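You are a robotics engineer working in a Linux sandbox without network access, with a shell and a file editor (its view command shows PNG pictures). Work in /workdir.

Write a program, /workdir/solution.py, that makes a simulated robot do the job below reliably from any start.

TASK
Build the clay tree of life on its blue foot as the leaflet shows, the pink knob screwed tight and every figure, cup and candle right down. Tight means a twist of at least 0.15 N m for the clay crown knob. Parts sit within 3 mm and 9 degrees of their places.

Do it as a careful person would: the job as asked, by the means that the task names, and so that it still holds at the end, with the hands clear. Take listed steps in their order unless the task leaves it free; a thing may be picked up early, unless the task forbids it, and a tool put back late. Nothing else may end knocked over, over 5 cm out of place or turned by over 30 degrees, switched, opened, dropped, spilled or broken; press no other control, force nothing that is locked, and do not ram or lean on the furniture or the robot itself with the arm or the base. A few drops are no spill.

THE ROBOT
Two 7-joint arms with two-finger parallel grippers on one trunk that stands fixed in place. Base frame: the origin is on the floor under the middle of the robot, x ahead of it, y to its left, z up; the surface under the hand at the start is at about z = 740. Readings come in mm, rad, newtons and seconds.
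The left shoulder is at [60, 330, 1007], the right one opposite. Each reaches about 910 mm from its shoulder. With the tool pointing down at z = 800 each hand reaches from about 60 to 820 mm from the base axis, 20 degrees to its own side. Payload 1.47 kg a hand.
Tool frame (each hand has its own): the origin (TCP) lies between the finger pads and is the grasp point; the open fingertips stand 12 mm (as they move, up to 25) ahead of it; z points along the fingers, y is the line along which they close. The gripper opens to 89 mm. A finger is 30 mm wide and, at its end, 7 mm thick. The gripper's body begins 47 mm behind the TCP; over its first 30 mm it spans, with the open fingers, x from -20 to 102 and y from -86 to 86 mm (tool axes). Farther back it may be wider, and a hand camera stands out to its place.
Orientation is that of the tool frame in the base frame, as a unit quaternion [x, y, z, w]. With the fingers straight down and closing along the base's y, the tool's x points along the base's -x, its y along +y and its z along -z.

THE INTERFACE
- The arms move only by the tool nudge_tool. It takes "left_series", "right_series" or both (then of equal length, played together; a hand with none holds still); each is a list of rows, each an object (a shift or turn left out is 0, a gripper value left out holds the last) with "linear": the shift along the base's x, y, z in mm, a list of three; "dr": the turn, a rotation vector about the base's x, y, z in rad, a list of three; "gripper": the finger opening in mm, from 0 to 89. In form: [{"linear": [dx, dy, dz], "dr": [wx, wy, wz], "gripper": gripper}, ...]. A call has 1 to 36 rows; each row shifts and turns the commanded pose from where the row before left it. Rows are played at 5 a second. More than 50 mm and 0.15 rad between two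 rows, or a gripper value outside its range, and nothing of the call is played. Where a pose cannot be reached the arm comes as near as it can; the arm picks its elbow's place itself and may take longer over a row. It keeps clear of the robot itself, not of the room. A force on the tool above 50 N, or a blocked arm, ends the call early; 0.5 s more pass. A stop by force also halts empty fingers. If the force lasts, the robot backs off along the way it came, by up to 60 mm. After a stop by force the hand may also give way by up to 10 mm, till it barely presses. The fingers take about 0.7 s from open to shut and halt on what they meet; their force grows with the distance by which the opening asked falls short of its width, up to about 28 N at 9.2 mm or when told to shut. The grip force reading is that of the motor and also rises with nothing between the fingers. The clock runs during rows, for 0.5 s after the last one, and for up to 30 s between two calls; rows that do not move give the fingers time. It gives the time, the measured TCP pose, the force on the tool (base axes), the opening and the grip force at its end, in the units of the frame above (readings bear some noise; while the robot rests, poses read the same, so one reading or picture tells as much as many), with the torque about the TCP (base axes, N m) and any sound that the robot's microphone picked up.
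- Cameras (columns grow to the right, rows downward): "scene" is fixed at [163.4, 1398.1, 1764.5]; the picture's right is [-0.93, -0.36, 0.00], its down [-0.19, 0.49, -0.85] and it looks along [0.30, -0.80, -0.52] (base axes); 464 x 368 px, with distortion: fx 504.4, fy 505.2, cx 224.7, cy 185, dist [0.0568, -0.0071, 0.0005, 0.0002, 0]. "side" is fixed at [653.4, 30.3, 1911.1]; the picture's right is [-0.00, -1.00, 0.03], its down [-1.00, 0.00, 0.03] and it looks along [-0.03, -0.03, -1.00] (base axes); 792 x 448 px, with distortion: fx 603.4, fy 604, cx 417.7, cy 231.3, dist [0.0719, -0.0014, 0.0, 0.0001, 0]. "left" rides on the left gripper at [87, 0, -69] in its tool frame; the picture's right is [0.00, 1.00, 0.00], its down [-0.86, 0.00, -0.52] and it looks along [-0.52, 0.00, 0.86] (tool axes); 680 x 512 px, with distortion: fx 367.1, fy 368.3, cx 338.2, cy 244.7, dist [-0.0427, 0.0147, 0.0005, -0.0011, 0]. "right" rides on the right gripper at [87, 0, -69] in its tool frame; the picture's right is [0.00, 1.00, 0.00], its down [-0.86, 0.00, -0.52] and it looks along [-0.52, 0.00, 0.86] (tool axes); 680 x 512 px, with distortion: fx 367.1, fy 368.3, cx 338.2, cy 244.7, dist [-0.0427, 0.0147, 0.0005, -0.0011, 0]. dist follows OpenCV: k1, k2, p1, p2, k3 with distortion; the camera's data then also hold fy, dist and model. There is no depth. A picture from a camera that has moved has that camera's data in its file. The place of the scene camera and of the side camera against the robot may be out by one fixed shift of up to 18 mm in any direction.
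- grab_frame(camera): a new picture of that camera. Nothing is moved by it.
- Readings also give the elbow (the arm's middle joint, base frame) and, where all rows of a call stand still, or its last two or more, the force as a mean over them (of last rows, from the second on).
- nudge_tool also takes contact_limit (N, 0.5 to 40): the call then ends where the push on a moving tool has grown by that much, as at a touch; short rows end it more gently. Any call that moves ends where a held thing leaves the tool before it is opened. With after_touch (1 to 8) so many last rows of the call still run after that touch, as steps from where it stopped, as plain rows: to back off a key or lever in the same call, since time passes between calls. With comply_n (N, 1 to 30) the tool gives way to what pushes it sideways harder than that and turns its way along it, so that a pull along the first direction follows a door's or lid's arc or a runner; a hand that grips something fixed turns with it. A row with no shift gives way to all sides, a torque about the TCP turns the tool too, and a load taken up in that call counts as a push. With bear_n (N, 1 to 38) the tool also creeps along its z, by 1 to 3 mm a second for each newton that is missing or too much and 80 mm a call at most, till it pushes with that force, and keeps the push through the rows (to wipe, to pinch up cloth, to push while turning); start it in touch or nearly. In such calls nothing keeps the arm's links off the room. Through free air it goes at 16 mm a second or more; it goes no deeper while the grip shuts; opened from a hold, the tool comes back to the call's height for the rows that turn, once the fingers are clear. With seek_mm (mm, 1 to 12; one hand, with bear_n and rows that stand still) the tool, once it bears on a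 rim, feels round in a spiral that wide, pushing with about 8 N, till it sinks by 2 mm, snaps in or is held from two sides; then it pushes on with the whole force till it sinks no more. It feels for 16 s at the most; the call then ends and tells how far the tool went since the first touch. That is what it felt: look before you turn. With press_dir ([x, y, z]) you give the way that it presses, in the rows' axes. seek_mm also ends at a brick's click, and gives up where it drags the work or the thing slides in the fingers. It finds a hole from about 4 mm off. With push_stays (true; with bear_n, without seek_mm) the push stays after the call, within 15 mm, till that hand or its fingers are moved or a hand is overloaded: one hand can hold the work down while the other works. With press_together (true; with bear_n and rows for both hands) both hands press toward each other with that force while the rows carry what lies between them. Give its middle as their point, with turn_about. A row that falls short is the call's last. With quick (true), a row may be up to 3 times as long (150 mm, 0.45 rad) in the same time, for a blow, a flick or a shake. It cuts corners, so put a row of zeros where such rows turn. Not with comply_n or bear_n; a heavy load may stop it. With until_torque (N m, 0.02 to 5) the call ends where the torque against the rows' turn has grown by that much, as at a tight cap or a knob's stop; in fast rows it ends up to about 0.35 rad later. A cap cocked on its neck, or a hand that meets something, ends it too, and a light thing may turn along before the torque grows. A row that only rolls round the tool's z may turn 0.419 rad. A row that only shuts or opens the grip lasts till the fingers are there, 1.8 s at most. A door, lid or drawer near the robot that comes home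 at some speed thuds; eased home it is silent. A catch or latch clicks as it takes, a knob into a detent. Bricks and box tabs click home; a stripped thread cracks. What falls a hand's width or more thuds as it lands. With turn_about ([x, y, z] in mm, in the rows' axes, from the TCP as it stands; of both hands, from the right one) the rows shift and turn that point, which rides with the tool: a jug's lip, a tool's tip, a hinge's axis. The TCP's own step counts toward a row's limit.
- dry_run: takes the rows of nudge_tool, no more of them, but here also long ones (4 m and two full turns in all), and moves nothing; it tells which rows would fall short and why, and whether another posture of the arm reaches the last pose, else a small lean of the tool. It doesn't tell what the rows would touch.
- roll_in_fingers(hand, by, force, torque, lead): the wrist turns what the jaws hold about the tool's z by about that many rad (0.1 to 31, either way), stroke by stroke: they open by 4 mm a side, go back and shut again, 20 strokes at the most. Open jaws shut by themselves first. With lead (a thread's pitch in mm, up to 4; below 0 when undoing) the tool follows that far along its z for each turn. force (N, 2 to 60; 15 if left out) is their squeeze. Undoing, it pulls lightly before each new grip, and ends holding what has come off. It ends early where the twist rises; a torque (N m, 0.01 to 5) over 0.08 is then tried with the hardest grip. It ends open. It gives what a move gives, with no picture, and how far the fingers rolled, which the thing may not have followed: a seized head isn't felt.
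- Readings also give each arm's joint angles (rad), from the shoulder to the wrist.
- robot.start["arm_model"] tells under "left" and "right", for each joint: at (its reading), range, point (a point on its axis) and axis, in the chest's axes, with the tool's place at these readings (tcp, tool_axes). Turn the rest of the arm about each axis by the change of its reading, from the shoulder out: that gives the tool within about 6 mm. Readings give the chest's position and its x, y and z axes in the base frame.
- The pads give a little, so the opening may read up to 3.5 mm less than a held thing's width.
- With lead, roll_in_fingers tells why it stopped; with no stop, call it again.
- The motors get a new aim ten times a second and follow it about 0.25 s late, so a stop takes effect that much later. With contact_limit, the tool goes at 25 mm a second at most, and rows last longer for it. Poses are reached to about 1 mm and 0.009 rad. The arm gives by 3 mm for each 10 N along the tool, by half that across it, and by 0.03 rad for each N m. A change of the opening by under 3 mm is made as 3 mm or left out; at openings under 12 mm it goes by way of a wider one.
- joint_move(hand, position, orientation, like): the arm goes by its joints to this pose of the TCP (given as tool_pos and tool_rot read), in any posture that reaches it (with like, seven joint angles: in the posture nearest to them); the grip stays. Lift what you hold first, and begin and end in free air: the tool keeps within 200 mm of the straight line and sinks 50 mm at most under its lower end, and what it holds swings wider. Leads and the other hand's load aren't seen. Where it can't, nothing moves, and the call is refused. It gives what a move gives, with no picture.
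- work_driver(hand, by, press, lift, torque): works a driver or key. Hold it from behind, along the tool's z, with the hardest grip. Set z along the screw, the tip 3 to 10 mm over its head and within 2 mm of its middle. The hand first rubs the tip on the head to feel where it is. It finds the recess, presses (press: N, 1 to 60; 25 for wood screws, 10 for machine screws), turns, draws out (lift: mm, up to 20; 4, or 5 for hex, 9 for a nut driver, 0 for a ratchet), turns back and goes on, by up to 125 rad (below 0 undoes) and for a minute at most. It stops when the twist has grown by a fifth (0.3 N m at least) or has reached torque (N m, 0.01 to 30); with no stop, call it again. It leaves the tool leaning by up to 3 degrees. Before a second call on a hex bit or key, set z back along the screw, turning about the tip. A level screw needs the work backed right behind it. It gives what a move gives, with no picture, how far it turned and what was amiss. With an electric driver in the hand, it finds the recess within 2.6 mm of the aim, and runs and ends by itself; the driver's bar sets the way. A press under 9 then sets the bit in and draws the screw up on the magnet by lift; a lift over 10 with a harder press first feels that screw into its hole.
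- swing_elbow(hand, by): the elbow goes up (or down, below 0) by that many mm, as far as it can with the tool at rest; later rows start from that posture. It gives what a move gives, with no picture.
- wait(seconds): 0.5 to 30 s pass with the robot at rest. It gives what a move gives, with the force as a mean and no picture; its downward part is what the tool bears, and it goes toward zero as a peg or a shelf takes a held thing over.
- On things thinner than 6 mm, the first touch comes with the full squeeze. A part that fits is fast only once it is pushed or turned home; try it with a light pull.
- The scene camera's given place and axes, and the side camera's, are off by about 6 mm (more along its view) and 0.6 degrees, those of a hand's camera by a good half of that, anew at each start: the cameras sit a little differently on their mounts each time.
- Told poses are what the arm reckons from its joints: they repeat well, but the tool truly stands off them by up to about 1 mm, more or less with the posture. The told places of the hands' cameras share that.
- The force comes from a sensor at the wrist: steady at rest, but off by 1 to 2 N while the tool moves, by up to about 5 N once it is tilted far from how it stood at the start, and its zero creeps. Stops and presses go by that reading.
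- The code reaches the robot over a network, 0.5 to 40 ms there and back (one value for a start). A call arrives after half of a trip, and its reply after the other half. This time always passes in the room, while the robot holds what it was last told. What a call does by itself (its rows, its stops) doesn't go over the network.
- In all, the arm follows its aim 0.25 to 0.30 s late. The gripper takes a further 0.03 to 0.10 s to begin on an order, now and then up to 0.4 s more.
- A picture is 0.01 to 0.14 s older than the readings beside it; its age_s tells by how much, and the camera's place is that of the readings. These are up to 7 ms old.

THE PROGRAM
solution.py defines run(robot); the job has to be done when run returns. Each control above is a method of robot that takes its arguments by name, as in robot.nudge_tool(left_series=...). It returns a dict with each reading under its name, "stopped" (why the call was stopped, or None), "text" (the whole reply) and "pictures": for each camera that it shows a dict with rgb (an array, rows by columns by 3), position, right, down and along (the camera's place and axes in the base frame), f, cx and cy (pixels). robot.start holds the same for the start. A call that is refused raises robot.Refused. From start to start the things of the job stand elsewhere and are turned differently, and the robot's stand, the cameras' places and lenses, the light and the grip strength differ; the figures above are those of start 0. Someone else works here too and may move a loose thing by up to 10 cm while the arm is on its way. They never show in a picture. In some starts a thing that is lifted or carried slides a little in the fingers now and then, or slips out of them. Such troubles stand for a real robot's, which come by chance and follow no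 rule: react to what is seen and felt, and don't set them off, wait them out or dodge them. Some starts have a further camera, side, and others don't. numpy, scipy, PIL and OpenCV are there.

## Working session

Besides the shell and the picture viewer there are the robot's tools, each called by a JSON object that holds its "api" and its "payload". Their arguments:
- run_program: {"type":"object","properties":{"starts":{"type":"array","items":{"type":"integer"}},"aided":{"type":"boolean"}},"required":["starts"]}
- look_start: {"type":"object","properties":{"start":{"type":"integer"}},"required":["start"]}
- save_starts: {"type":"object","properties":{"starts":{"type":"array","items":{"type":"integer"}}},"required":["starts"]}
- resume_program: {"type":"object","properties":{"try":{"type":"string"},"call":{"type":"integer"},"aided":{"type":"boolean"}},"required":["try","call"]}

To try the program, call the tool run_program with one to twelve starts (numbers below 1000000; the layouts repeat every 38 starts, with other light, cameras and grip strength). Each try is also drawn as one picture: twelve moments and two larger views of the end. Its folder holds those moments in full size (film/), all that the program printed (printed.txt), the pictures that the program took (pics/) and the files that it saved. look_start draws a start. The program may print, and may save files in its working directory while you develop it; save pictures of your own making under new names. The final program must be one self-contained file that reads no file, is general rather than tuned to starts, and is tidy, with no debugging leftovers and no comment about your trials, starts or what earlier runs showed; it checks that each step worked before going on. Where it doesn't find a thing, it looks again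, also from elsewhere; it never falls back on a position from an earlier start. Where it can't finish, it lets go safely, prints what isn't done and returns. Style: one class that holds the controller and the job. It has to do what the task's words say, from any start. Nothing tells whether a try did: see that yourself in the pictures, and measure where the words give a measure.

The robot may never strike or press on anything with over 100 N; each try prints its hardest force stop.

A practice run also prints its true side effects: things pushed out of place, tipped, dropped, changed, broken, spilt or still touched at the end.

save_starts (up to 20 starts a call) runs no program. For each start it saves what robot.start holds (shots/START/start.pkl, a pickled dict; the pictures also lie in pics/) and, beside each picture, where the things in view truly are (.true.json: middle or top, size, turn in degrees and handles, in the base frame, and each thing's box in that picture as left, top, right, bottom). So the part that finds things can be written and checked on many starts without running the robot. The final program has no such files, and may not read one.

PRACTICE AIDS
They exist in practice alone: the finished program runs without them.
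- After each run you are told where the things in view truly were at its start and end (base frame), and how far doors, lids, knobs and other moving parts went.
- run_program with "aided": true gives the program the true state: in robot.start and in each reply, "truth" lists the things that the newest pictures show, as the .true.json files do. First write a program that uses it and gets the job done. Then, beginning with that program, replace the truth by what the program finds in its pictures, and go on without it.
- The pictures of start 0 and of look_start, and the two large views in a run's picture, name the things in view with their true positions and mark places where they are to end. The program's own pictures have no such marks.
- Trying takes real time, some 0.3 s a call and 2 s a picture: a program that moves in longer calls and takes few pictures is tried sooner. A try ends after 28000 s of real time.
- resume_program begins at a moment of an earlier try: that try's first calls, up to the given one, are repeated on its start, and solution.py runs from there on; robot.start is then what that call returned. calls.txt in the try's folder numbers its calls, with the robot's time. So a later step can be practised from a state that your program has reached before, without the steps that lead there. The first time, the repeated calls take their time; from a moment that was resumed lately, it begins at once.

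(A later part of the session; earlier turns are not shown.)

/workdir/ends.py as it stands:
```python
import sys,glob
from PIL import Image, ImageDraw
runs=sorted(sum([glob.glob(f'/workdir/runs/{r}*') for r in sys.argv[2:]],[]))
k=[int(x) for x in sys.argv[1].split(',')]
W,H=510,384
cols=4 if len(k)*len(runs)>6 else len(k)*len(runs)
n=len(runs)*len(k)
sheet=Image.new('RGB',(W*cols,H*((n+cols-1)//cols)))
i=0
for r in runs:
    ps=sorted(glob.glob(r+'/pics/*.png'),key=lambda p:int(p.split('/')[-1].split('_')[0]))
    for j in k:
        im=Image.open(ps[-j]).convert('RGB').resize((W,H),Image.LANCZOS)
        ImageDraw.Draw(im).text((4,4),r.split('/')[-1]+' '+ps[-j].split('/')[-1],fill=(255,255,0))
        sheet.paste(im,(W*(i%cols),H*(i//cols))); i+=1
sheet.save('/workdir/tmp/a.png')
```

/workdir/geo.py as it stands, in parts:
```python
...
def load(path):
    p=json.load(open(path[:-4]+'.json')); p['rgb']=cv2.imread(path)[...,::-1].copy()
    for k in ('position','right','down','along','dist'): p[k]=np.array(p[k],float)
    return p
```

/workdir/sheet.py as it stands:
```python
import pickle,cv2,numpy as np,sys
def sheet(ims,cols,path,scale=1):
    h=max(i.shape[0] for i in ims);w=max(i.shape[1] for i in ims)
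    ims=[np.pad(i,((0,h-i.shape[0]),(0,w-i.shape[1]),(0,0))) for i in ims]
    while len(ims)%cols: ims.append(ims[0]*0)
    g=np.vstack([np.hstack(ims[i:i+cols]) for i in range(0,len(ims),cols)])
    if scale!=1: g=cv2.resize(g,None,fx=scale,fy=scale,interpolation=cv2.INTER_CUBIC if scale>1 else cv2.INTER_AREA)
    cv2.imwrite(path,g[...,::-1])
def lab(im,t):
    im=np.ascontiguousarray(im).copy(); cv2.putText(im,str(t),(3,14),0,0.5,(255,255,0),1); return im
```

View /workdir/tmp/a.png

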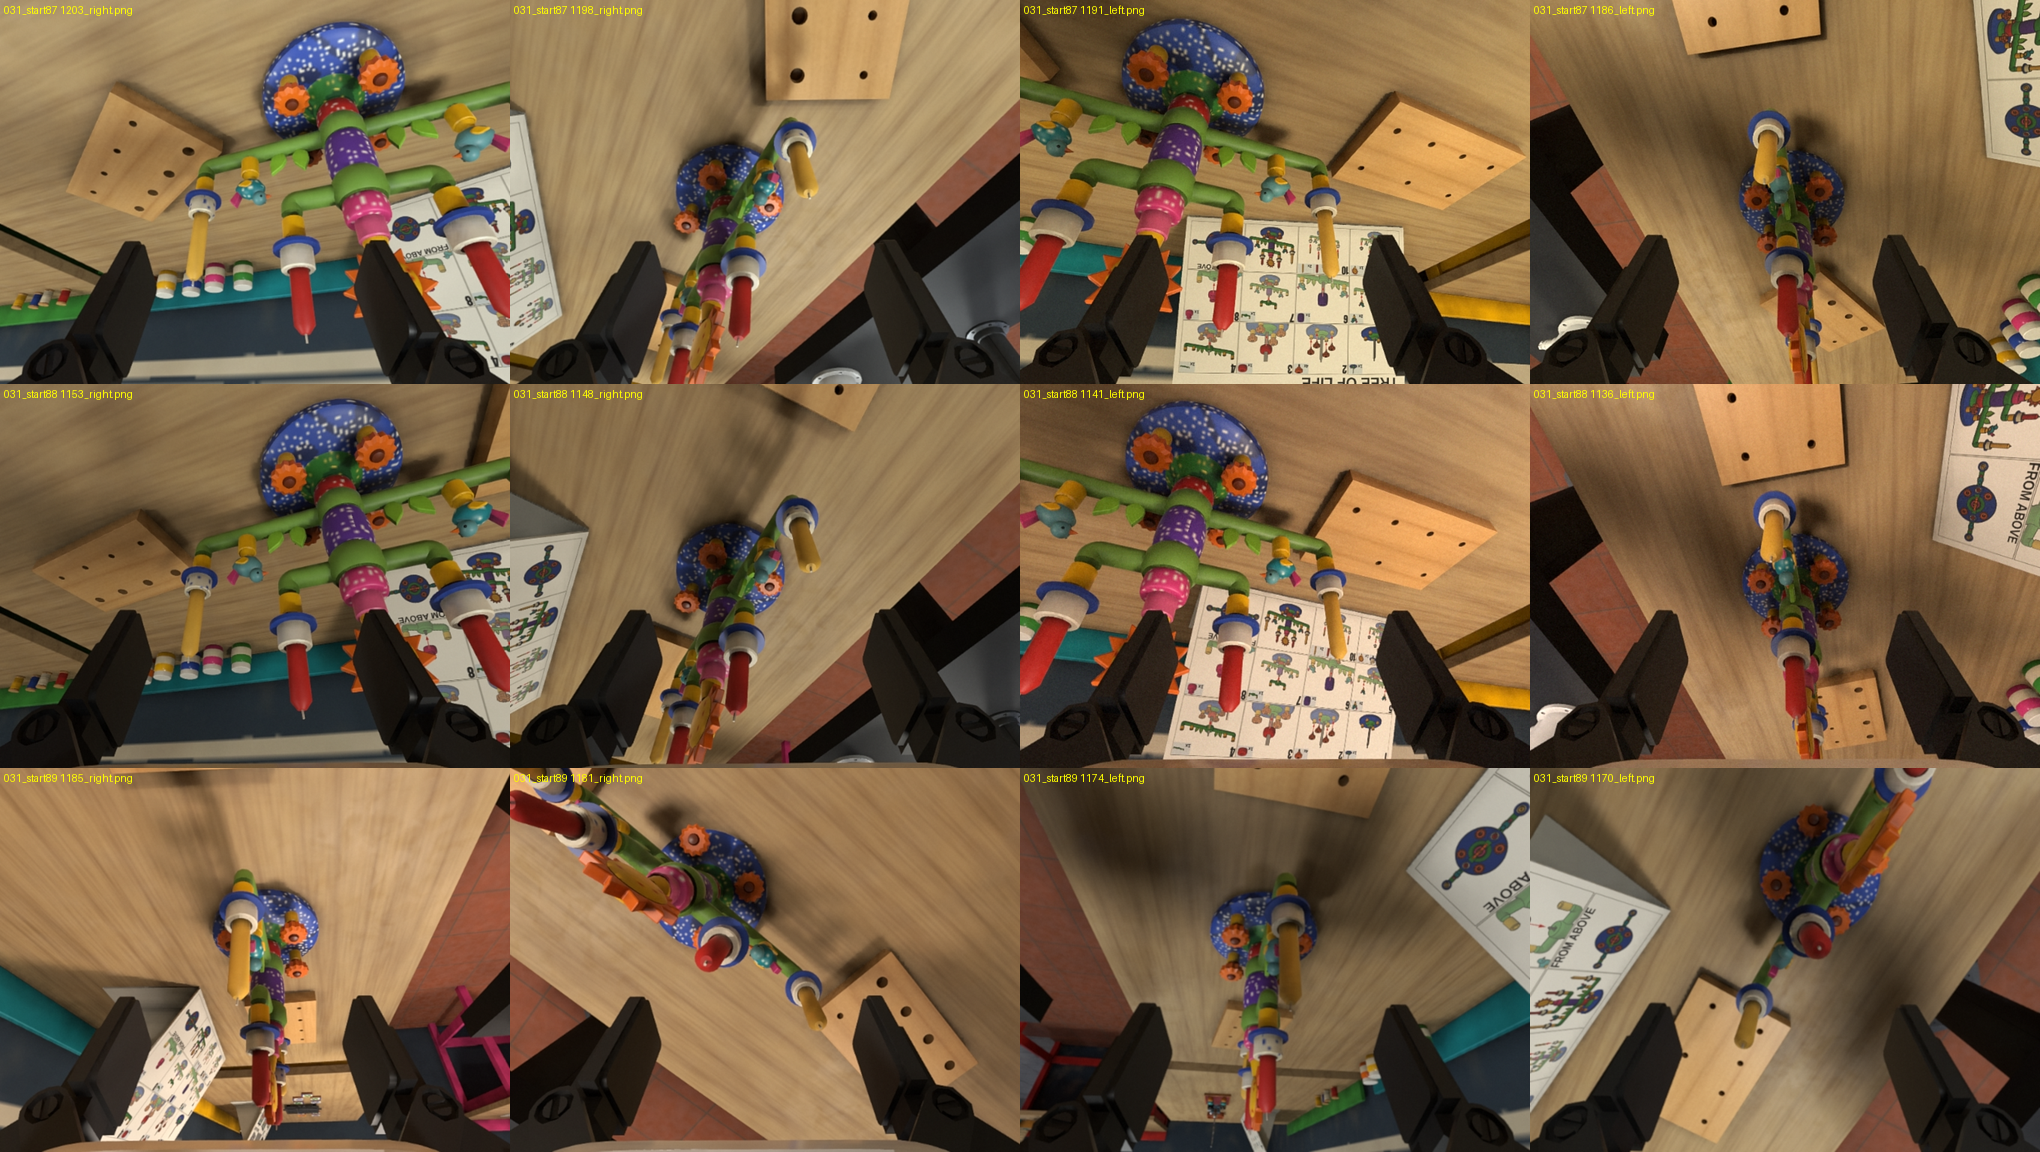

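```bash
cd /workdir && python3 ends.py 1,2,3,4 031_start90 031_start91 031_start92 031_start93 031_start124; grep -n "until_torque" runs/031_*/calls.txt | cut -c1-400 | head -20; head -3 runs/031_start91/calls.txt | cut -c1-400; grep -n "stopped" runs/031_start91/calls.txt | cut -c1-400 | head
```

```text
1 2.4 s nudge_tool
2 4.4 s nudge_tool
3 5.4 s wait
```

View /workdir/tmp/a.png

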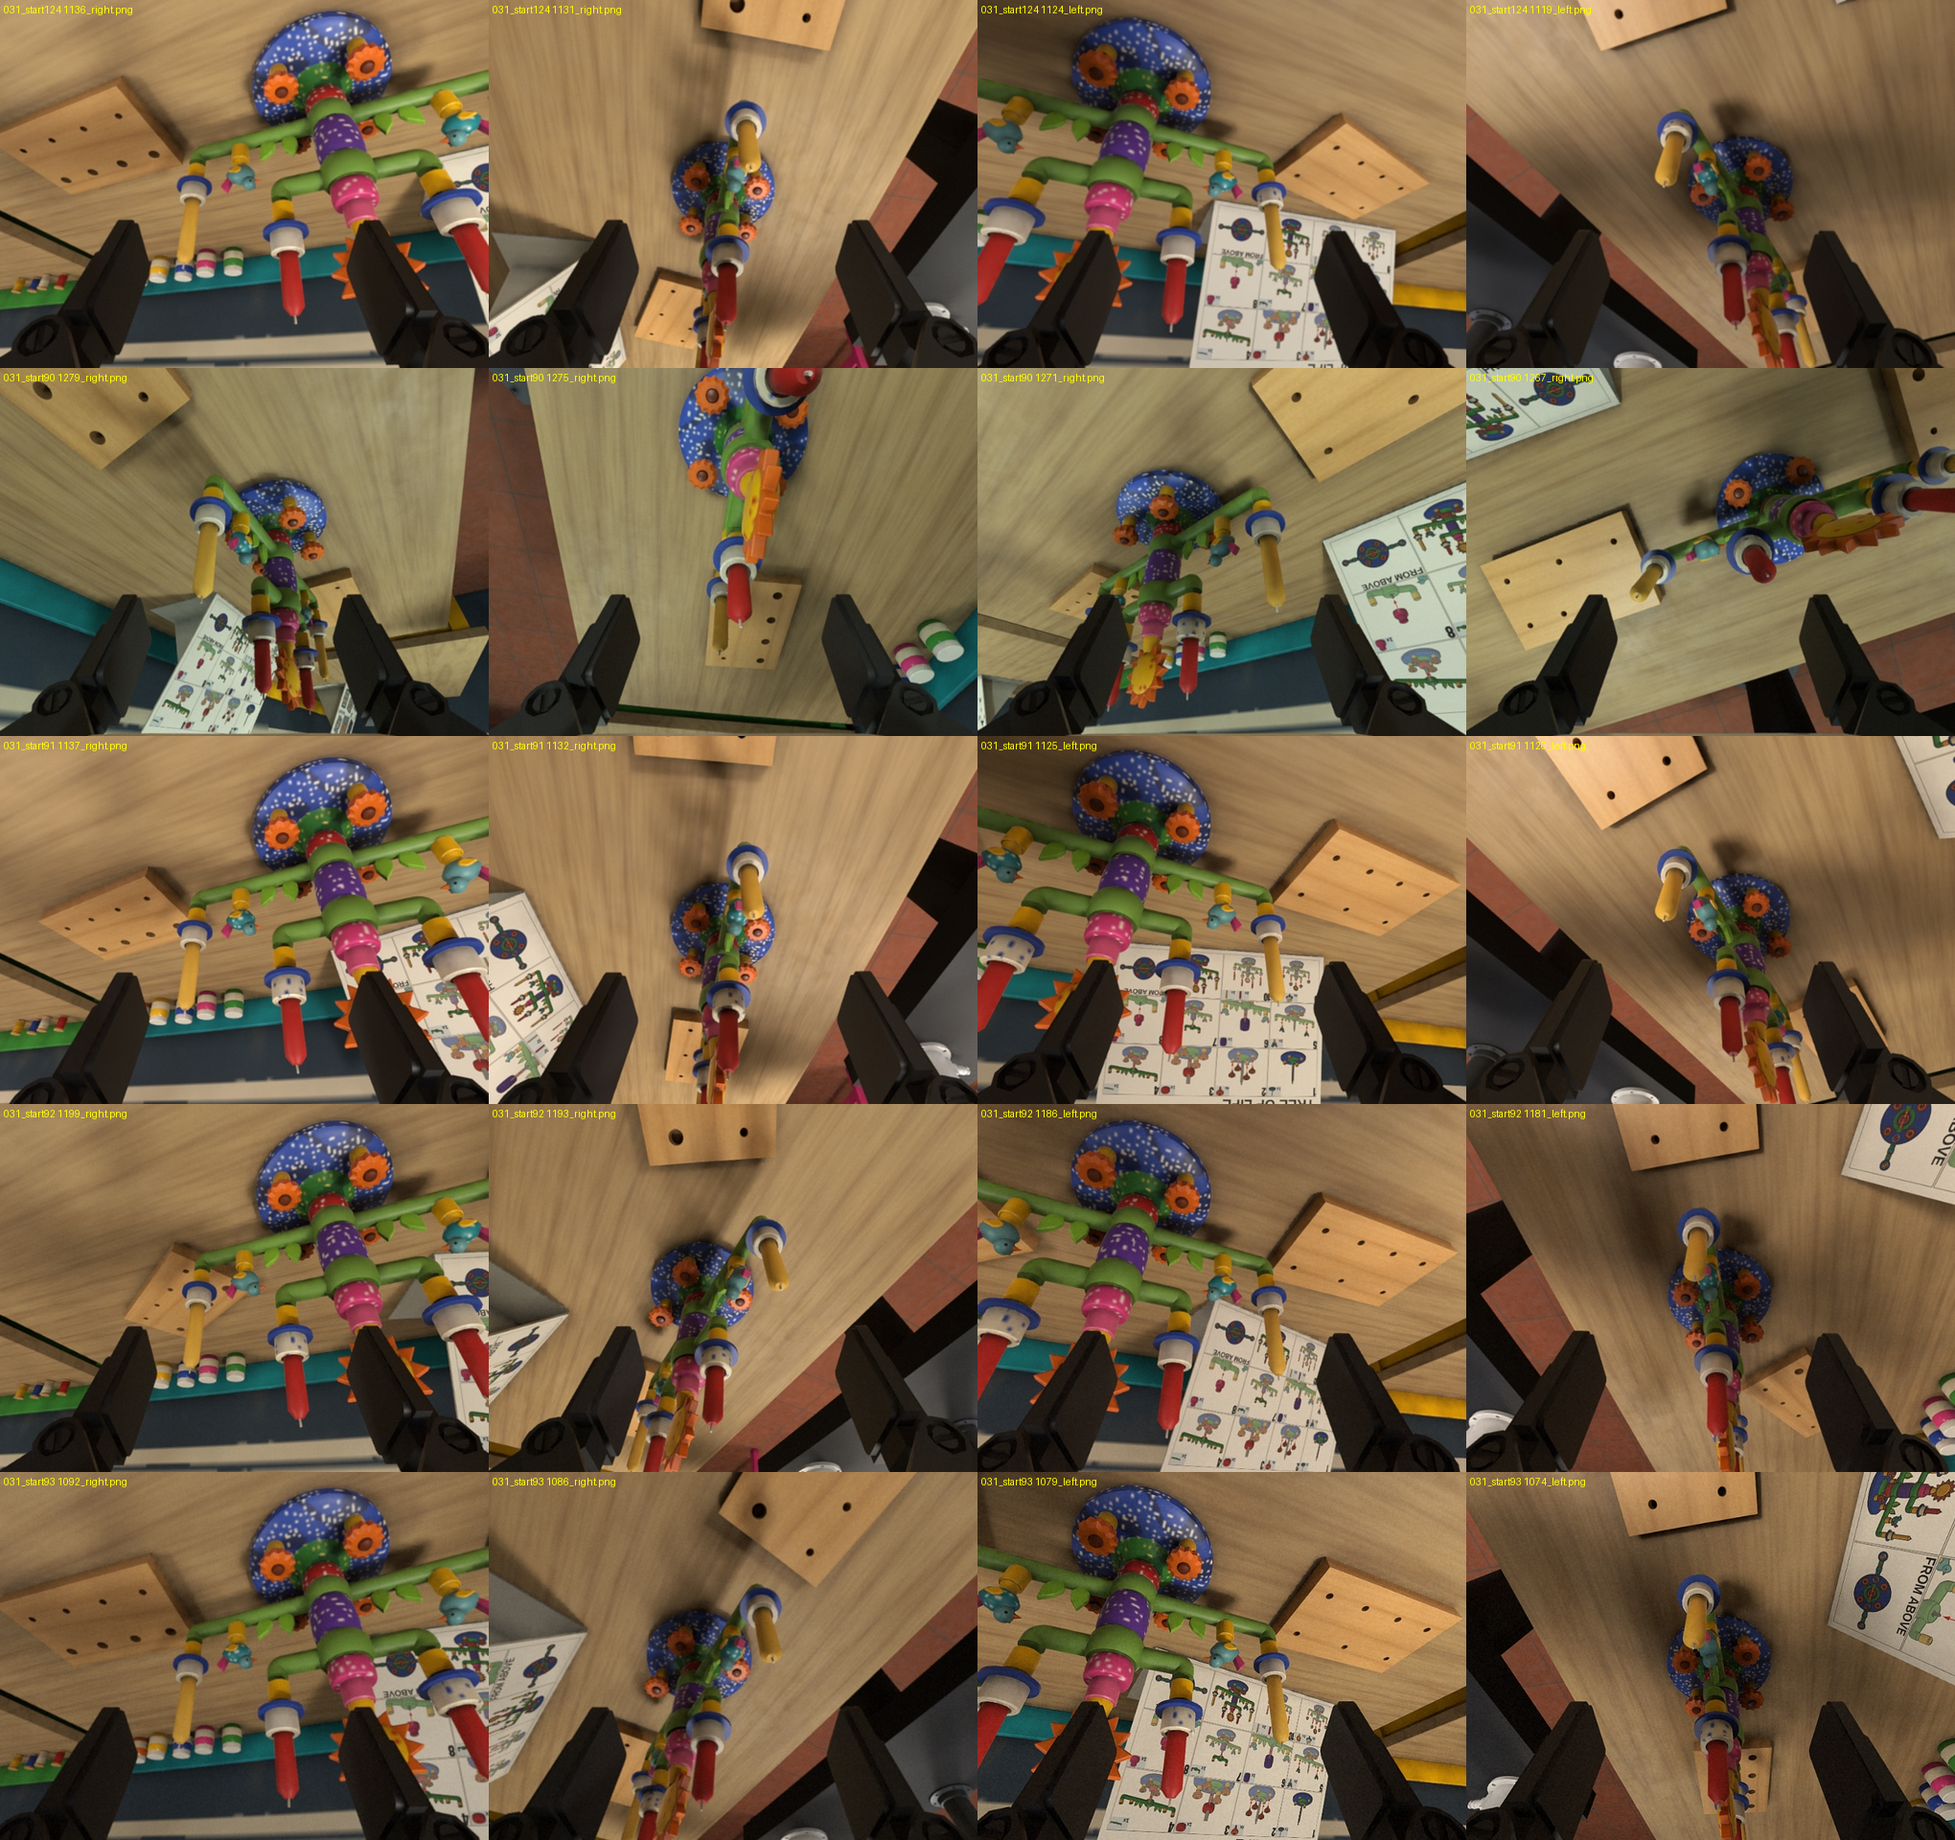

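```bash
cd /workdir && cat pics.py | head -30; grep -n -B12 -A8 "force on the tool changed" runs/028_start66/log.txt | cut -c1-260 | head -60; grep -n "roll_in" runs/031_start91/calls.txt; awk '$2>680 && $2<900' runs/031_start91/calls.txt | awk '{printf "%s:%s:%s ", $1,$2,substr($4,1,5)}'; ls runs/031_start91/pics/*.png | sed 's/.*\///' | sort -n | tr '\n' ' ' | cut -c1-2500
```

```text
from lib import *
import glob
from PIL import Image
run=sys.argv[1]; ims=[]
for c in sys.argv[2:]:
    f=glob.glob(f'runs/{run}/pics/{int(c):03d}_*.png')[0]; ims.append(lab(cv2.resize(np.array(Image.open(f).convert('RGB'))[::-1,::-1].copy(),None,fx=.7,fy=.7,interpolation=cv2.INTER_AREA),c))
sheet(ims,3,'tmp/a.png')
190- examine d [-0.3  0.1  0.3] rot0 e0.91 c0.68 n2
191- plan right w25 pick 0/9 o47 place 0/10 c0.7 
192-  shut to 23.8 F [-0.4  0.4  0.8]
193-  hold n1 d [0.1 0.1 0.1] r [ 0.  -0.  -0.1] e0.43 c-0.28 True
194-  hold n1 d [-0.1  0.1 -0.1] r [-0.  -0.1  0.1] e0.47 c-0.33 True
195-  lower left -0.4 off [-0.2  0.1] 8:[-0.6  0.9  0.1] 6:[-0.4  0.5  0. ] -0:[-0.1  0.2  2.7]
196- seated lower left cup d [0.1 0.1 0.1] rot0.3 e0.88 c0.45 a954 
197-== m240 call 865 t1314 cpu96 wall1741 lower right cup
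198- choose right [ 529.  -307.8  759.2] tilt 108
199-  settled 1.1 1.1
200- examine d [-0.3  0.2  0.3] rot0 e0.77 c0.56 n2
201- plan right w36 pick 38/5 o43 place -70/8 c5.8 
202:   [882] STOP nudge_tool: stopped in row 4 (right hand): the force on the tool changed by as much as was asked; the commanded pose now lies on the row's line, as far along as the tool got
203:PRINT lower right cup: the right hand was stopped: stopped in row 4 (right hand): the force on the tool changed by as much as was asked; the commanded pose now lies on the row's line, as far along as the tool got
204-== m240 call 883 t1344 cpu97 wall1773 lower right cup
205- choose right [ 528.6 -307.6  759.5] tilt 108
206- examine d [0.1 0.1 0.5] rot0 e0.78 c0.58 n2
207- plan right w25 pick -9/6 o42 place 51/10 c3.9 REST [466.  -78.3 750.2] t49
208-  shut to 24.8 F [-0.3  0.4  1.1]
209-  settled 0.7 1.1
210-  hold n1 d [-0.1 -0.  -0.1] r [-0.  -0.1  0.1] e0.59 c0.29 True
211-  lower left 0.8 off [-0.2 -0.1] 1:[-1.  -0.3  4.2]
638:638 912.6 s roll_in_fingers
650:650 977.1 s roll_in_fingers
655:655 1029.4 s roll_in_fingers
497:680.3:nudge 498:681.0:nudge 499:682.4:nudge 500:683.8:nudge 501:685.2:nudge 502:686.5:nudge 503:687.3:nudge 504:688.1:nudge 505:689.0:nudge 506:689.8:nudge 507:690.5:nudge 508:692.9:nudge 509:694.9:nudge 510:695.9:wait 511:695.9:grab_ 512:696.5:dry_r 513:701.1:nudge 514:701.2:dry_r 515:703.2:nudge 516:704.4:nudge 517:705.4:wait 518:705.5:grab_ 519:705.6:dry_r 520:709.5:nudge 521:710.6:wait 522:710.6:grab_ 523:712.1:nudge 524:712.1:dry_r 525:715.7:nudge 526:716.7:wait 527:716.8:grab_ 528:719.4:nudge 529:720.9:nudge 530:722.1:nudge 531:723.9:nudge 532:724.0:dry_r 533:726.9:nudge 534:727.9:wait 535:727.9:grab_ 536:728.4:dry_r 537:739.5:nudge 538:739.6:dry_r 539:747.4:nudge 540:748.9:nudge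 541:750.0:wait 542:750.0:grab_ 543:750.4:dry_r 544:751.9:nudge 545:753.1:nudge 546:753.9:nudge 547:754.6:nudge 548:755.5:nudge 549:756.3:nudge 550:757.0:nudge 551:757.8:nudge 552:759.4:nudge 553:761.4:nudge 554:761.5:dry_r 555:763.0:nudge 556:764.2:nudge 557:765.2:wait 558:765.3:grab_ 559:765.4:dry_r 560:773.0:nudge 561:774.0:wait 562:774.0:grab_ 563:775.5:nudge 564:775.6:dry_r 565:779.6:nudge 566:780.6:wait 567:780.6:grab_ 568:783.2:nudge 569:784.8:nudge 570:786.0:nudge 571:787.8:nudge 572:787.9:dry_r 573:792.0:nudge 574:793.1:wait 575:793.1:grab_ 576:793.7:dry_r 577:795.8:nudge 578:796.8:wait 579:796.8:grab_ 580:798.2:nudge 581:799.0:nudge 582:799.8:nudge 583:800.5:nudge 584:801.3:nudge 585:802.1:nudge 586:802.9:nudge 587:803.6:nudge 588:804.4:nudge 589:805.2:nudge 590:806.0:nudge 591:806.7:nudge 592:807.5:nudge 593:808.3:nudge 594:809.5:nudge 595:810.2:nudge 596:811.0:nudge 597:811.8:nudge 598:813.8:nudge 599:815.8:nudge 600:816.8:wait 601:816.8:grab_ 602:817.4:dry_r 603:821.5:nudge 604:821.7:dry_r 605:824.2:nudge 606:825.4:nudge 607:826.4:wait 608:826.4:grab_ 609:826.5:dry_r 610:831.1:nudge 611:832.1:wait 612:832.1:grab_ 613:833.6:nudge 614:833.7:dry_r 615:837.7:nudge 616:838.7:wait 617:838.7:grab_ 618:841.4:nudge 619:842.9:nudge 620:844.1:nudge 621:845.9:nudge 622:846.0:dry_r 623:849.9:nudge 624:851.0:wait 625:851.0:grab_ 626:851.2:dry_r 627:855.9:nudge 628:856.9:wait 629:856.9:grab_ 630:857.8:nudge 631:858.6:nudge 632:859.4:nudge 633:860.2:nudge 634:860.9:nudge 635:861.7:nudge 636:862.5:nudge 637:863.4:nudge 000_left.png 000_right.png 000_scene.png 000_side.png 005_left.png 008_left.png 012_left.png 015_left.png 019_left.png 022_left.png 026_left.png 032_right.png 035_right.png 039_right.png 042_right.png 046_right.png 049_right.png 053_right.png 068_left.png 073_left.png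 079_left.png 089_left.png 093_left.png 109_left.png 115_left.png 120_left.png 125_left.png 135_left.png 139_left.png 154_left.png 160_left.png 165_left.png 170_left.png 179_left.png 183_left.png 198_left.png 204_left.png 208_left.png 214_left.png 223_left.png 227_left.png 242_left.png 247_left.png 252_left.png 259_left.png 268_left.png 274_left.png 305_left.png 314_left.png 318_left.png 324_left.png 332_left.png 336_left.png 366_left.png 372_left.png 376_left.png 381_left.png 390_left.png 394_left.png 398_right.png 417_left.png 424_left.png 429_left.png 434_left.png 442_left.png 458_left.png 462_left.png 467_left.png 476_left.png 480_left.png 484_right.png 502_left.png 508_right.png 512_right.png 518_right.png 526_right.png 530_right.png 558_right.png 565_left.png 569_left.png 574_left.png 583_left.png 590_left.png 607_left.png 611_left.png 616_left.png 624_left.png 628_left.png 651_left.png 658_right.png 662_right.png 667_right.png 676_right.png 680_right.png 694_right.png 699_right.png 705_right.png 711_right.png 720_right.png 725_right.png 729_right.png 734_right.png 743_right.png 748_right.png 762_right.png 769_right.png 773_right.png 781_right.png 789_right.png 794_right.png 809_right.png 814_right.png 818_right.png 823_right.png 831_right.png 835_right.png 850_right.png 855_right.png 859_right.png 864_right.png 872_right.png 876_right.png 882_left.png 899_right.png 905_left.png 909_left.png 914_left.png 922_left.png 926_left.png 931_right.png 947_left.png 953_right.png 957_right.png 962_right.png 970_right.png 974_right.png 988_right.png 993_right.png 998_right.png 1003_right.png 1011_right.png 1015_right.png 1029_right.png 1034_right.png 1038_right.png 1043_right.png 1052_right.png 1056_right.png 1071_right.png 1076_right.png 1080_right.png 1085_right.png 1093_right.png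 1097_right.png 1112_right.png 1120_left.png 1125_left.png 1132_right.png 1137_right.png 
```

```bash
cd /workdir && python3 pics.py 031_start91 565 569 574 583 590 607 611 616 624 && python3 - <<'EOF'
import json,glob
for n in (574,583,590,607):
    j=json.load(open(glob.glob(f'/workdir/runs/031_start91/pics/{n}_*.json')[0]))
    print(n,{k:j[k] for k in ('position','along','right')})
EOF
```

```text
574 {'position': [438.2, 517.1, 882.1], 'along': [-0.1949, -0.4774, -0.8568], 'right': [0.9239, -0.3827, 0.003]}
583 {'position': [551.1, 187.3, 1044.0], 'along': [0.0029, -0.5158, -0.8567], 'right': [1.0, -0.0039, 0.0057]}
590 {'position': [317.1, 231.1, 823.6], 'along': [0.356, 0.8506, -0.3871], 'right': [-0.922, 0.3873, 0.0031]}
607 {'position': [295.6, 236.8, 905.1], 'along': [0.3875, 0.6738, -0.6292], 'right': [-0.8674, 0.4976, -0.0015]}
```

View /workdir/tmp/a.png

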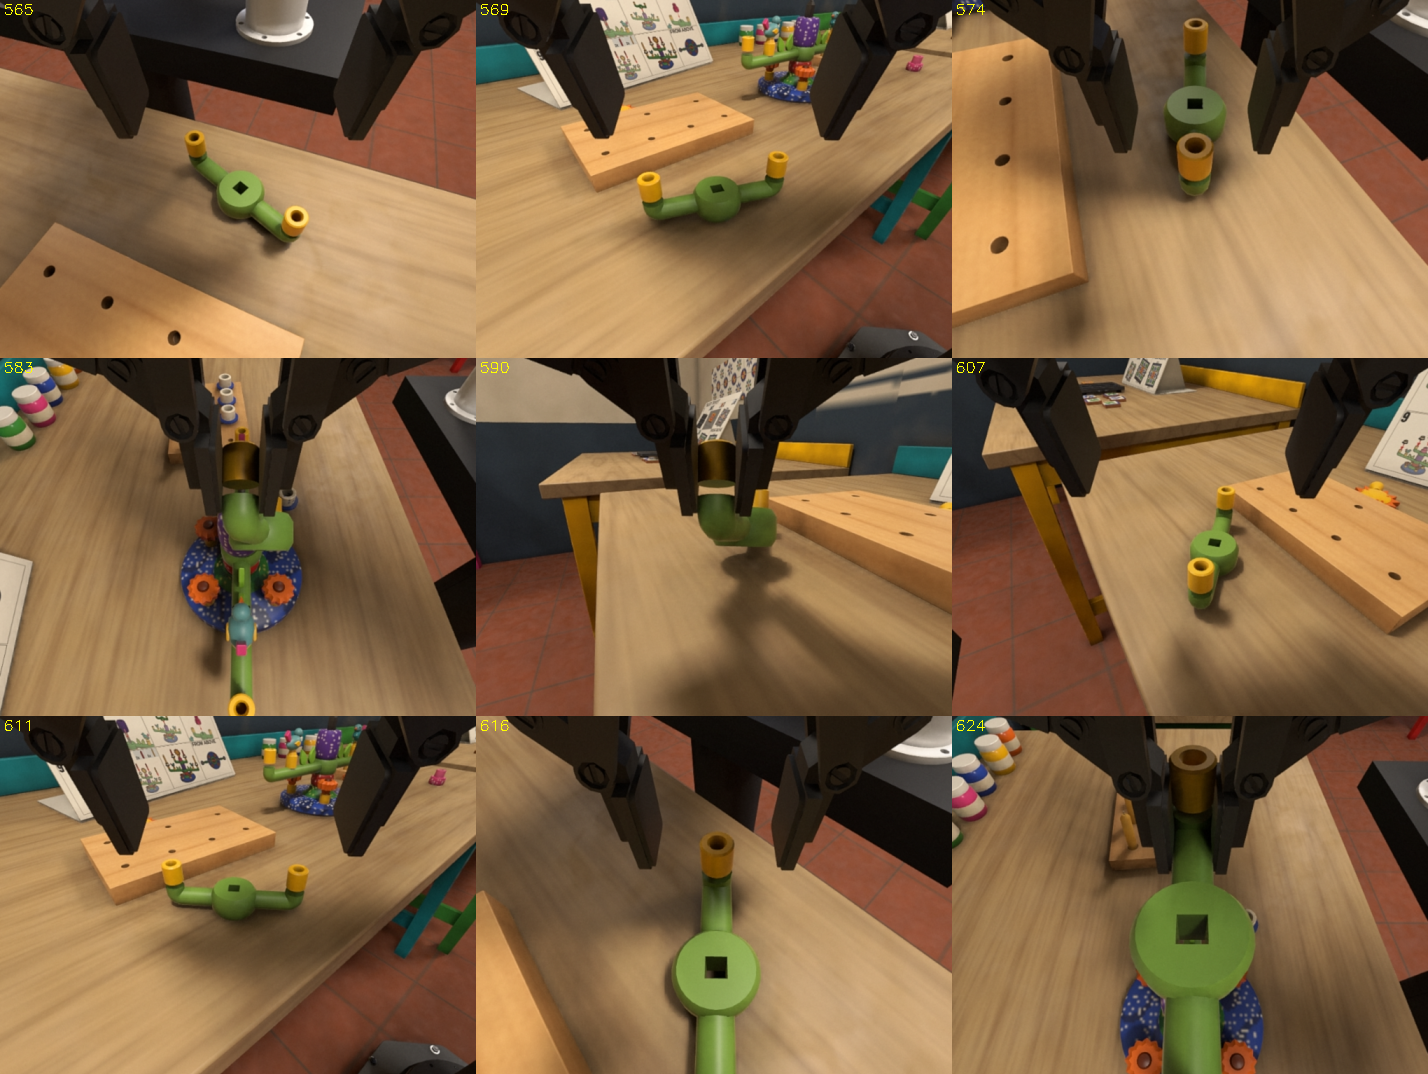

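```bash
cd /workdir && cat t43.py | head -50; cat lib.py | head -70; cat runs/031_start91/pics/583_left.json
```

```text
from devjob import *
for run in sys.argv[1:]:
    b,V=survey_views(run); t0=time.time(); T=detect(V,b.table,{k:v.count for k,v in KINDS.items()})
    new=[(t.kind.name,centre_of(t).round().tolist(),round(t.edges,2)) for t in T if not any(o.kind is t.kind and np.linalg.norm(centre_of(o)-centre_of(t))<6 for o in b.things)]
    print(run,len(T),len(b.things),'new',new,'low',[(t.kind.name,round(t.edges,2)) for t in T if t.edges<.58],round(time.time()-t0),flush=True)
import glob,os,pickle,sys
def _load(upto):
    for f in sorted(glob.glob('/workdir/src/*.py')):
        if os.path.basename(f)[0]<=upto: exec(compile(open(f).read(),f,'exec'),globals())
_load(os.environ.get('UPTO','z'))
from sheet import sheet,lab
PAINT=np.array([(140,108,72),(90,40,40),(220,160,100),(255,100,0),(255,220,0),(0,200,200),(255,100,200),(220,0,0),(130,0,200),(0,180,0),(0,0,255),(255,255,255),(0,0,0)],np.uint8)
def mkview(p,gain=None):
    rgb,f,c=straightened(p); g=wood_gain(rgb) if gain is None else gain
    return Record(rgb=np.float32(rgb*g),f=f,centre=c,pose=camera_pose(p),gain=g)
def overlay(view,bodies,pad=12,size=420,edges=True,gamma=0.75,flip=True,others=()):
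    px=np.concatenate([project(view,apply(T,s.points)) for S,T in bodies for s in S])
    H,W=view.rgb.shape[:2]
    lo=np.maximum(px.min(0)-pad,0);hi=np.minimum(px.max(0)+pad,[W,H])
    if (hi<=lo+2).any(): return np.zeros((size,size,3),np.uint8)
    k=size/(hi-lo).max(); M=np.array([[k,0,-lo[0]*k],[0,k,-lo[1]*k]])
    im=cv2.warpAffine(np.uint8(255*(np.clip(view.rgb,0,255)/255)**gamma),M,tuple(np.int32((hi-lo)*k)),flags=cv2.INTER_CUBIC)
    if edges:
      for S,T in bodies:
        P,N,C=outline(view,S,T,[b for b in bodies if b[0] is not S or b[1] is not T]+list(others),spacing=max(0.7,5/k))
        for u in (project(view,P)-lo)*k: cv2.circle(im,tuple(np.int32(u*16)),12,(0,255,255),-1,cv2.LINE_AA,4)
    return im[::-1,::-1] if flip else im
{"position": [551.1, 187.3, 1044.0], "right": [1.0, -0.0039, 0.0057], "down": [-0.0063, -0.8567, 0.5158], "along": [0.0029, -0.5158, -0.8567], "f": 367.1, "cx": 338.2, "cy": 244.7, "fy": 368.3, "dist": [-0.0427, 0.0147, 0.0005, -0.0011, 0], "model": "radial", "age_s": 0.017}
```

```bash
cd /workdir && cat devjob.py
```

```text
# development wrapper round TreeBuilder: logging, checkpoints, overlays
from lib import *
import lib,time,traceback
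np.set_printoptions(suppress=True,precision=1,linewidth=170)
LOG=open('log.txt','w',buffering=1) if os.getcwd()!='/workdir' else sys.stdout
def log(*a): print(*a,file=LOG)
lib.print=lambda *a:log('PRINT',*a)
class Counter:
    def __init__(s,robot,n): s.r=robot; s.n=n; s.start=robot.start; s.Refused=robot.Refused; s.truth={}
    def __getattr__(s,name):
        f=getattr(s.r,name)
        def g(**k):
            s.n+=1; t=time.time(); out=f(**k); s.__dict__['wall']=s.__dict__.get('wall',0)+time.time()-t
            if 'sound' in out['text'] or 'heard' in out['text']: log(f'   [{s.n}] SOUND',[l for l in out['text'].split('\n') if 'sound' in l or 'heard' in l])
            if out.get('stopped'): log(f'   [{s.n}] STOP {name}:',out['stopped'])
            if name=='dry_run' and 'short' in out['text']: log(f'   [{s.n}] dry:',out['text'][:230])
            if name in('joint_move',): log(f'   [{s.n}] {name}',k['hand'],out[k['hand']+'_width'])
            if 'truth' in out: s.truth=out['truth']
            return out
        return g
def lean(T): return f"{angle(T[:3,2],-Z)*np.sign(T[2,0]+1e-6):.0f}"
def pk(t): return (t.kind.name,t.pose)
class Dev(TreeBuilder):
    PICS=[]; SAMPLES=[]
    def pic(s,v,bodies,tag): s.PICS.append(lab(overlay(v,bodies,pad=30,size=250,flip=False),f'{s.robot.n} {tag}'))
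    def dump(s):
        for k in range(0,len(s.PICS),24): sheet(s.PICS[k:k+24],6,f'sheet{k//24}.png')
        if s.PICS: sheet(s.PICS[-24:],6,'last.png')
        pickle.dump(s.SAMPLES,open('samples.pkl','wb'))
    def keep(s,tag,v,bodies): s.SAMPLES.append((tag,dict(rgb=cv2.imencode('.jpg',np.uint8(np.clip(v.rgb,0,255)),[1,97,cv2.IMWRITE_JPEG_SAMPLING_FACTOR,cv2.IMWRITE_JPEG_SAMPLING_FACTOR_444])[1],f=v.f,centre=v.centre,pose=v.pose,fingers=[P for _,P in v.fingers[:2]]),bodies))
    def checkpoint(s,tag):
        ix=lambda t:[i for i,x in enumerate(s.things) if x is t][0]
        d=dict(tight=s.tight,mounts=s.mounts,gains=s.gains,table=s.table,things=[pk(t) for t in s.things],tree={k:ix(t) for k,t in s.tree.items()},aims=s.aims,
               held={h:{**vars(g),'thing':ix(g.thing)} for h,g in s.held.items()},start={k:v for k,v in s.start0.items() if k!='pictures'})
    def choose(s,key):
        t,k,h=super().choose(key); log(' choose',h,t.pose[:3,3],'tilt',round(angle(t.pose[:3,2],Z))); return t,k,h
    def examine(s,hand,thing):
        P=thing.pose; super().examine(hand,thing); vs=s.lastviews; f=fit(thing.kind,thing.pose,vs,[1e-3]*6,s.bodies([thing]),(2,))
        log(' examine d',centre_of(thing)-apply(P,thing.kind.centre),f'rot{difference(thing.kind,P,thing.pose):.0f} e{f.edges:.2f} c{f.colour:.2f} n{len(vs)}')
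    def look_round(s,*a,**k): s.lastviews=super().look_round(*a,**k); return s.lastviews
    def search(s,near):
        if s.parts_missing(): log(' SEARCH',near,s.missing())
        n=len(s.things); super().search(near)
        for t in s.things[n:]: log('  found',t.kind.name,t.pose[:3,3],'tilt',round(angle(t.pose[:3,2],Z)),f'e{t.edges:.2f}')
    def survey(s):
        super().survey(); log('survey missing',s.missing(),'table',s.table.height)
    def advance(s,step):
        if step==s.until: s.checkpoint('STOP before '+step); raise StopIteration
        s.checkpoint(step); super().advance(step)
    until=None
    def recover(s,step):
        try: super().recover(step)
        except Trouble as e: log(' TROUBLE in recover',e); raise
    def straddle_knob(s,hand,grip):
        h=super().straddle_knob(hand,grip); log(f'  knob at {h:.1f}'); return h
    def tighten(s): super().tighten(); log(' tight',s.tight)
    def let_down(s,hand,spot,yaw): log('  LET DOWN',spot,yaw); super().let_down(hand,spot,yaw)
    def inspect(s): s.checkpoint('inspect'); super().inspect()
    def forget(s,thing): log('  forget',thing.kind.name,thing.pose[:3,3]); super().forget(thing)
    def plan(s,thing,key,limit=12.,detours=None):
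        p=super().plan(thing,key,limit,True if detours is None else detours)
        if detours is None and p: log(f' plan {p.hand} w{p.pick.grip.width} pick {lean(p.pick.tool)}/{p.pick.gap:.0f} o{p.pick.opening} place {lean(p.place.tool)}/{p.place.gap:.0f} c{p.cost:.1f}','' if p.rest is None else 'REST ANYWHERE' if p.rest is ANYWHERE else f'REST {p.rest[:3,3]} t{angle(p.rest[:3,2],Z):.0f}')
        return p
    def pick(s,hand,thing,use):
        ok=super().pick(hand,thing,use)
        if abs(s.width(hand)-s.held[hand].width)>1: log(' lifted w',s.width(hand))
        return ok
    def jaws(s,hand,o):
        super().jaws(hand,o)
        if o==0: log('  shut to',s.width(hand),'F',s.force(hand))
    def measure_hold(s,hand,views):
        g=s.held[hand]; P=g.part; ok=super().measure_hold(hand,views); T=s.tool(hand); k=g.thing.kind
        f=fit(k,T@g.part,views,[1e-3]*6,reaches=(2,))
        log(f'  hold n{len(views)} d',apply(g.part,k.centre)-apply(P,k.centre),'r',np.degrees(rotation_between(P,g.part)),f'e{f.edges:.2f} c{f.colour:.2f}',ok)
        s.pic(views[-1],[(k.solids,T@g.part)],f'{k.name} {len(views)}'); s.keep('hold',views[-1],[(k.name,T@g.part)]); return ok
    def track(s,key,views):
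        P=s.tree[key].pose; f=super().track(key,views)
        if (key!='foot' or f.area>2500) and (distance(P,f.pose)>1.5 or length(P,f.pose)>7 or f.edges<.5): log(f'  track {key} d',f.pose[:3,3]-P[:3,3],'r',np.degrees(rotation_between(P,f.pose)),f'e{f.edges:.2f} c{f.colour:.2f} a{f.area:.0f}'); return f
    def lower(s,hand,goal,entry,lowest):
        s.trace=[]; out=super().lower(hand,goal,entry,lowest); F0=s.trace[0][1]
        log(f'  lower left {-99 if out is None else out:.1f} off',s.tool(hand)[:2,3]-goal[:2,3],' '.join(f'{z-goal[2,3]:.0f}:{F-F0}' for z,F in s.trace[1:] if np.linalg.norm(F-F0)>.6)); s.trace=None; return out
    trace=None
    def glide(s,hand,*a,**k):
        super().glide(hand,*a,**k)
        if s.trace is not None: s.trace.append((s.tool(hand)[2,3],s.force(hand)))
    def amiss(s,key,views):
        out=super().amiss(key,views)
        if out: log(' AMISS',key,len(views)); s.pic(views[-1],bodies_of([s.tree[key]]),'amiss '+key)
        return out
    def look(s,hand):
        T=s.tool(hand); v=super().look(hand)
        if length(T,s.tool(hand))>1: log(f'  settled {distance(T,s.tool(hand)):.1f} {length(T,s.tool(hand)):.1f}')
        return v
    def measure_seated(s,t,key,views):
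        f=super().measure_seated(t,key,views); S=s.seat_pose(key)
        log(f' seated {key} d',t.pose[:3,3]-S[:3,3],f'rot{difference(t.kind,S,t.pose):.1f} e{f.edges:.2f} c{f.colour:.2f} a{f.area:.0f}','' if key in s.tree else 'NOT OK'); s.pic(views[-1],bodies_of([t]),key); s.keep('seat',views[-1],[pk(x) for x in s.tree.values()]); return f
def begin(robot,path=None,cls=None):
    cls=cls or Dev
    if not path:
        b=cls(Counter(robot,0)); b.start0=robot.start; return b
    d=pickle.load(open(path,'rb')); n=int(os.path.basename(path)[5:-4])
    c=Counter(robot,n); c.start={**d['start'],**robot.start,'arm_model':d['start']['arm_model']}
    b=cls(c); b.start0=d['start']; b.mounts,b.gains,b.table,b.aims=d['mounts'],d['gains'],d['table'],d['aims']
    b.things=[Record(kind=KINDS[n],pose=P) for n,P in d['things']]; b.tree={k:b.things[i] for k,i in d['tree'].items()}
    b.tight=d.get('tight','knob' in b.tree)
    b.held={h:Record(**{**g,'thing':b.things[g['thing']]}) for h,g in d['held'].items()}
    return b
def steps(b,until=None,whole=False):
    b.until=until
    try:
        if whole: b.build()
        else:
            b.work()
            if not b.to_do(): b.inspect(); b.work()
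            for h in HANDS: b.park(h)
        b.checkpoint(f'END todo {b.to_do()}')
    except StopIteration: pass
    except Exception: log(traceback.format_exc()[-1200:])
    b.dump()
def offline(path,cls=None):
    d=pickle.load(open(path,'rb')); return begin(Record(start=d['start'],Refused=KeyError),path,cls)
def topview(b,centre,half=150,extra=(),out='/workdir/tmp/a.png',k=2.5):
    im=np.full((int(2*half*k),)*2+(3,),200,np.uint8); pieces=[(apply(P,p.points),PAINT[p.colour]) for S,P in [*bodies_of(b.things),*extra] for p in S]
    for pts,c in sorted(pieces,key=lambda a:a[0][:,2].max()):
        h=cv2.convexHull(np.int32((half-(pts[:,1::-1]-np.array(centre[1::-1])))*k)); cv2.fillConvexPoly(im,h,c.tolist()); cv2.polylines(im,[h],True,(60,60,60))
    if out: cv2.imwrite(out,im[...,::-1])
    return im
def layout(S):
    b=offline('runs/013_start0/state42.pkl'); b.tree={}
    b.things=[Record(kind=KINDS[n],pose=P) for n,P in pickle.load(open(f'tmp/det{S}.pkl','rb'))]; b.plant(); f=b.tree['foot'].pose
    b.table.corners=np.float32([[f[0,3]+x,f[1,3]+y] for x,y in((-254,-644),(462,-644),(462,644),(-254,644))]); b.table.backdrop=backdrop(b.table); return b
def survey_views(run):
    """the survey views of a run, rebuilt from its pictures and first checkpoint"""
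    import json; from PIL import Image
    st=sorted(glob.glob(f'{run}/state*.pkl'),key=lambda p:int(p.split('state')[-1][:-4]))[0]; b=offline(st); V=[]
    for hand in HANDS:
        for k,n in enumerate([n for n in sorted(glob.glob(f'{run}/pics/*_{hand}.json')) if '000_' not in n][:7]):
            j=json.load(open(n)); j['rgb']=np.array(Image.open(n[:-4]+'png').convert('RGB')); C=camera_pose(j)
            s0=b.start0; j0=json.load(open(f'{run}/pics/000_{hand}.json')); T0=pose(s0[hand+'_tool_pos'],Rotation.from_quat(s0[hand+'_tool_rot']).as_matrix())
            T=C@inverse(camera_pose(j0))@T0
            V.append(make_view(j,C@b.mounts[hand],b.gains[hand],finger_bodies(T,35 if k==6 else 88.7)))
    return b,V
```

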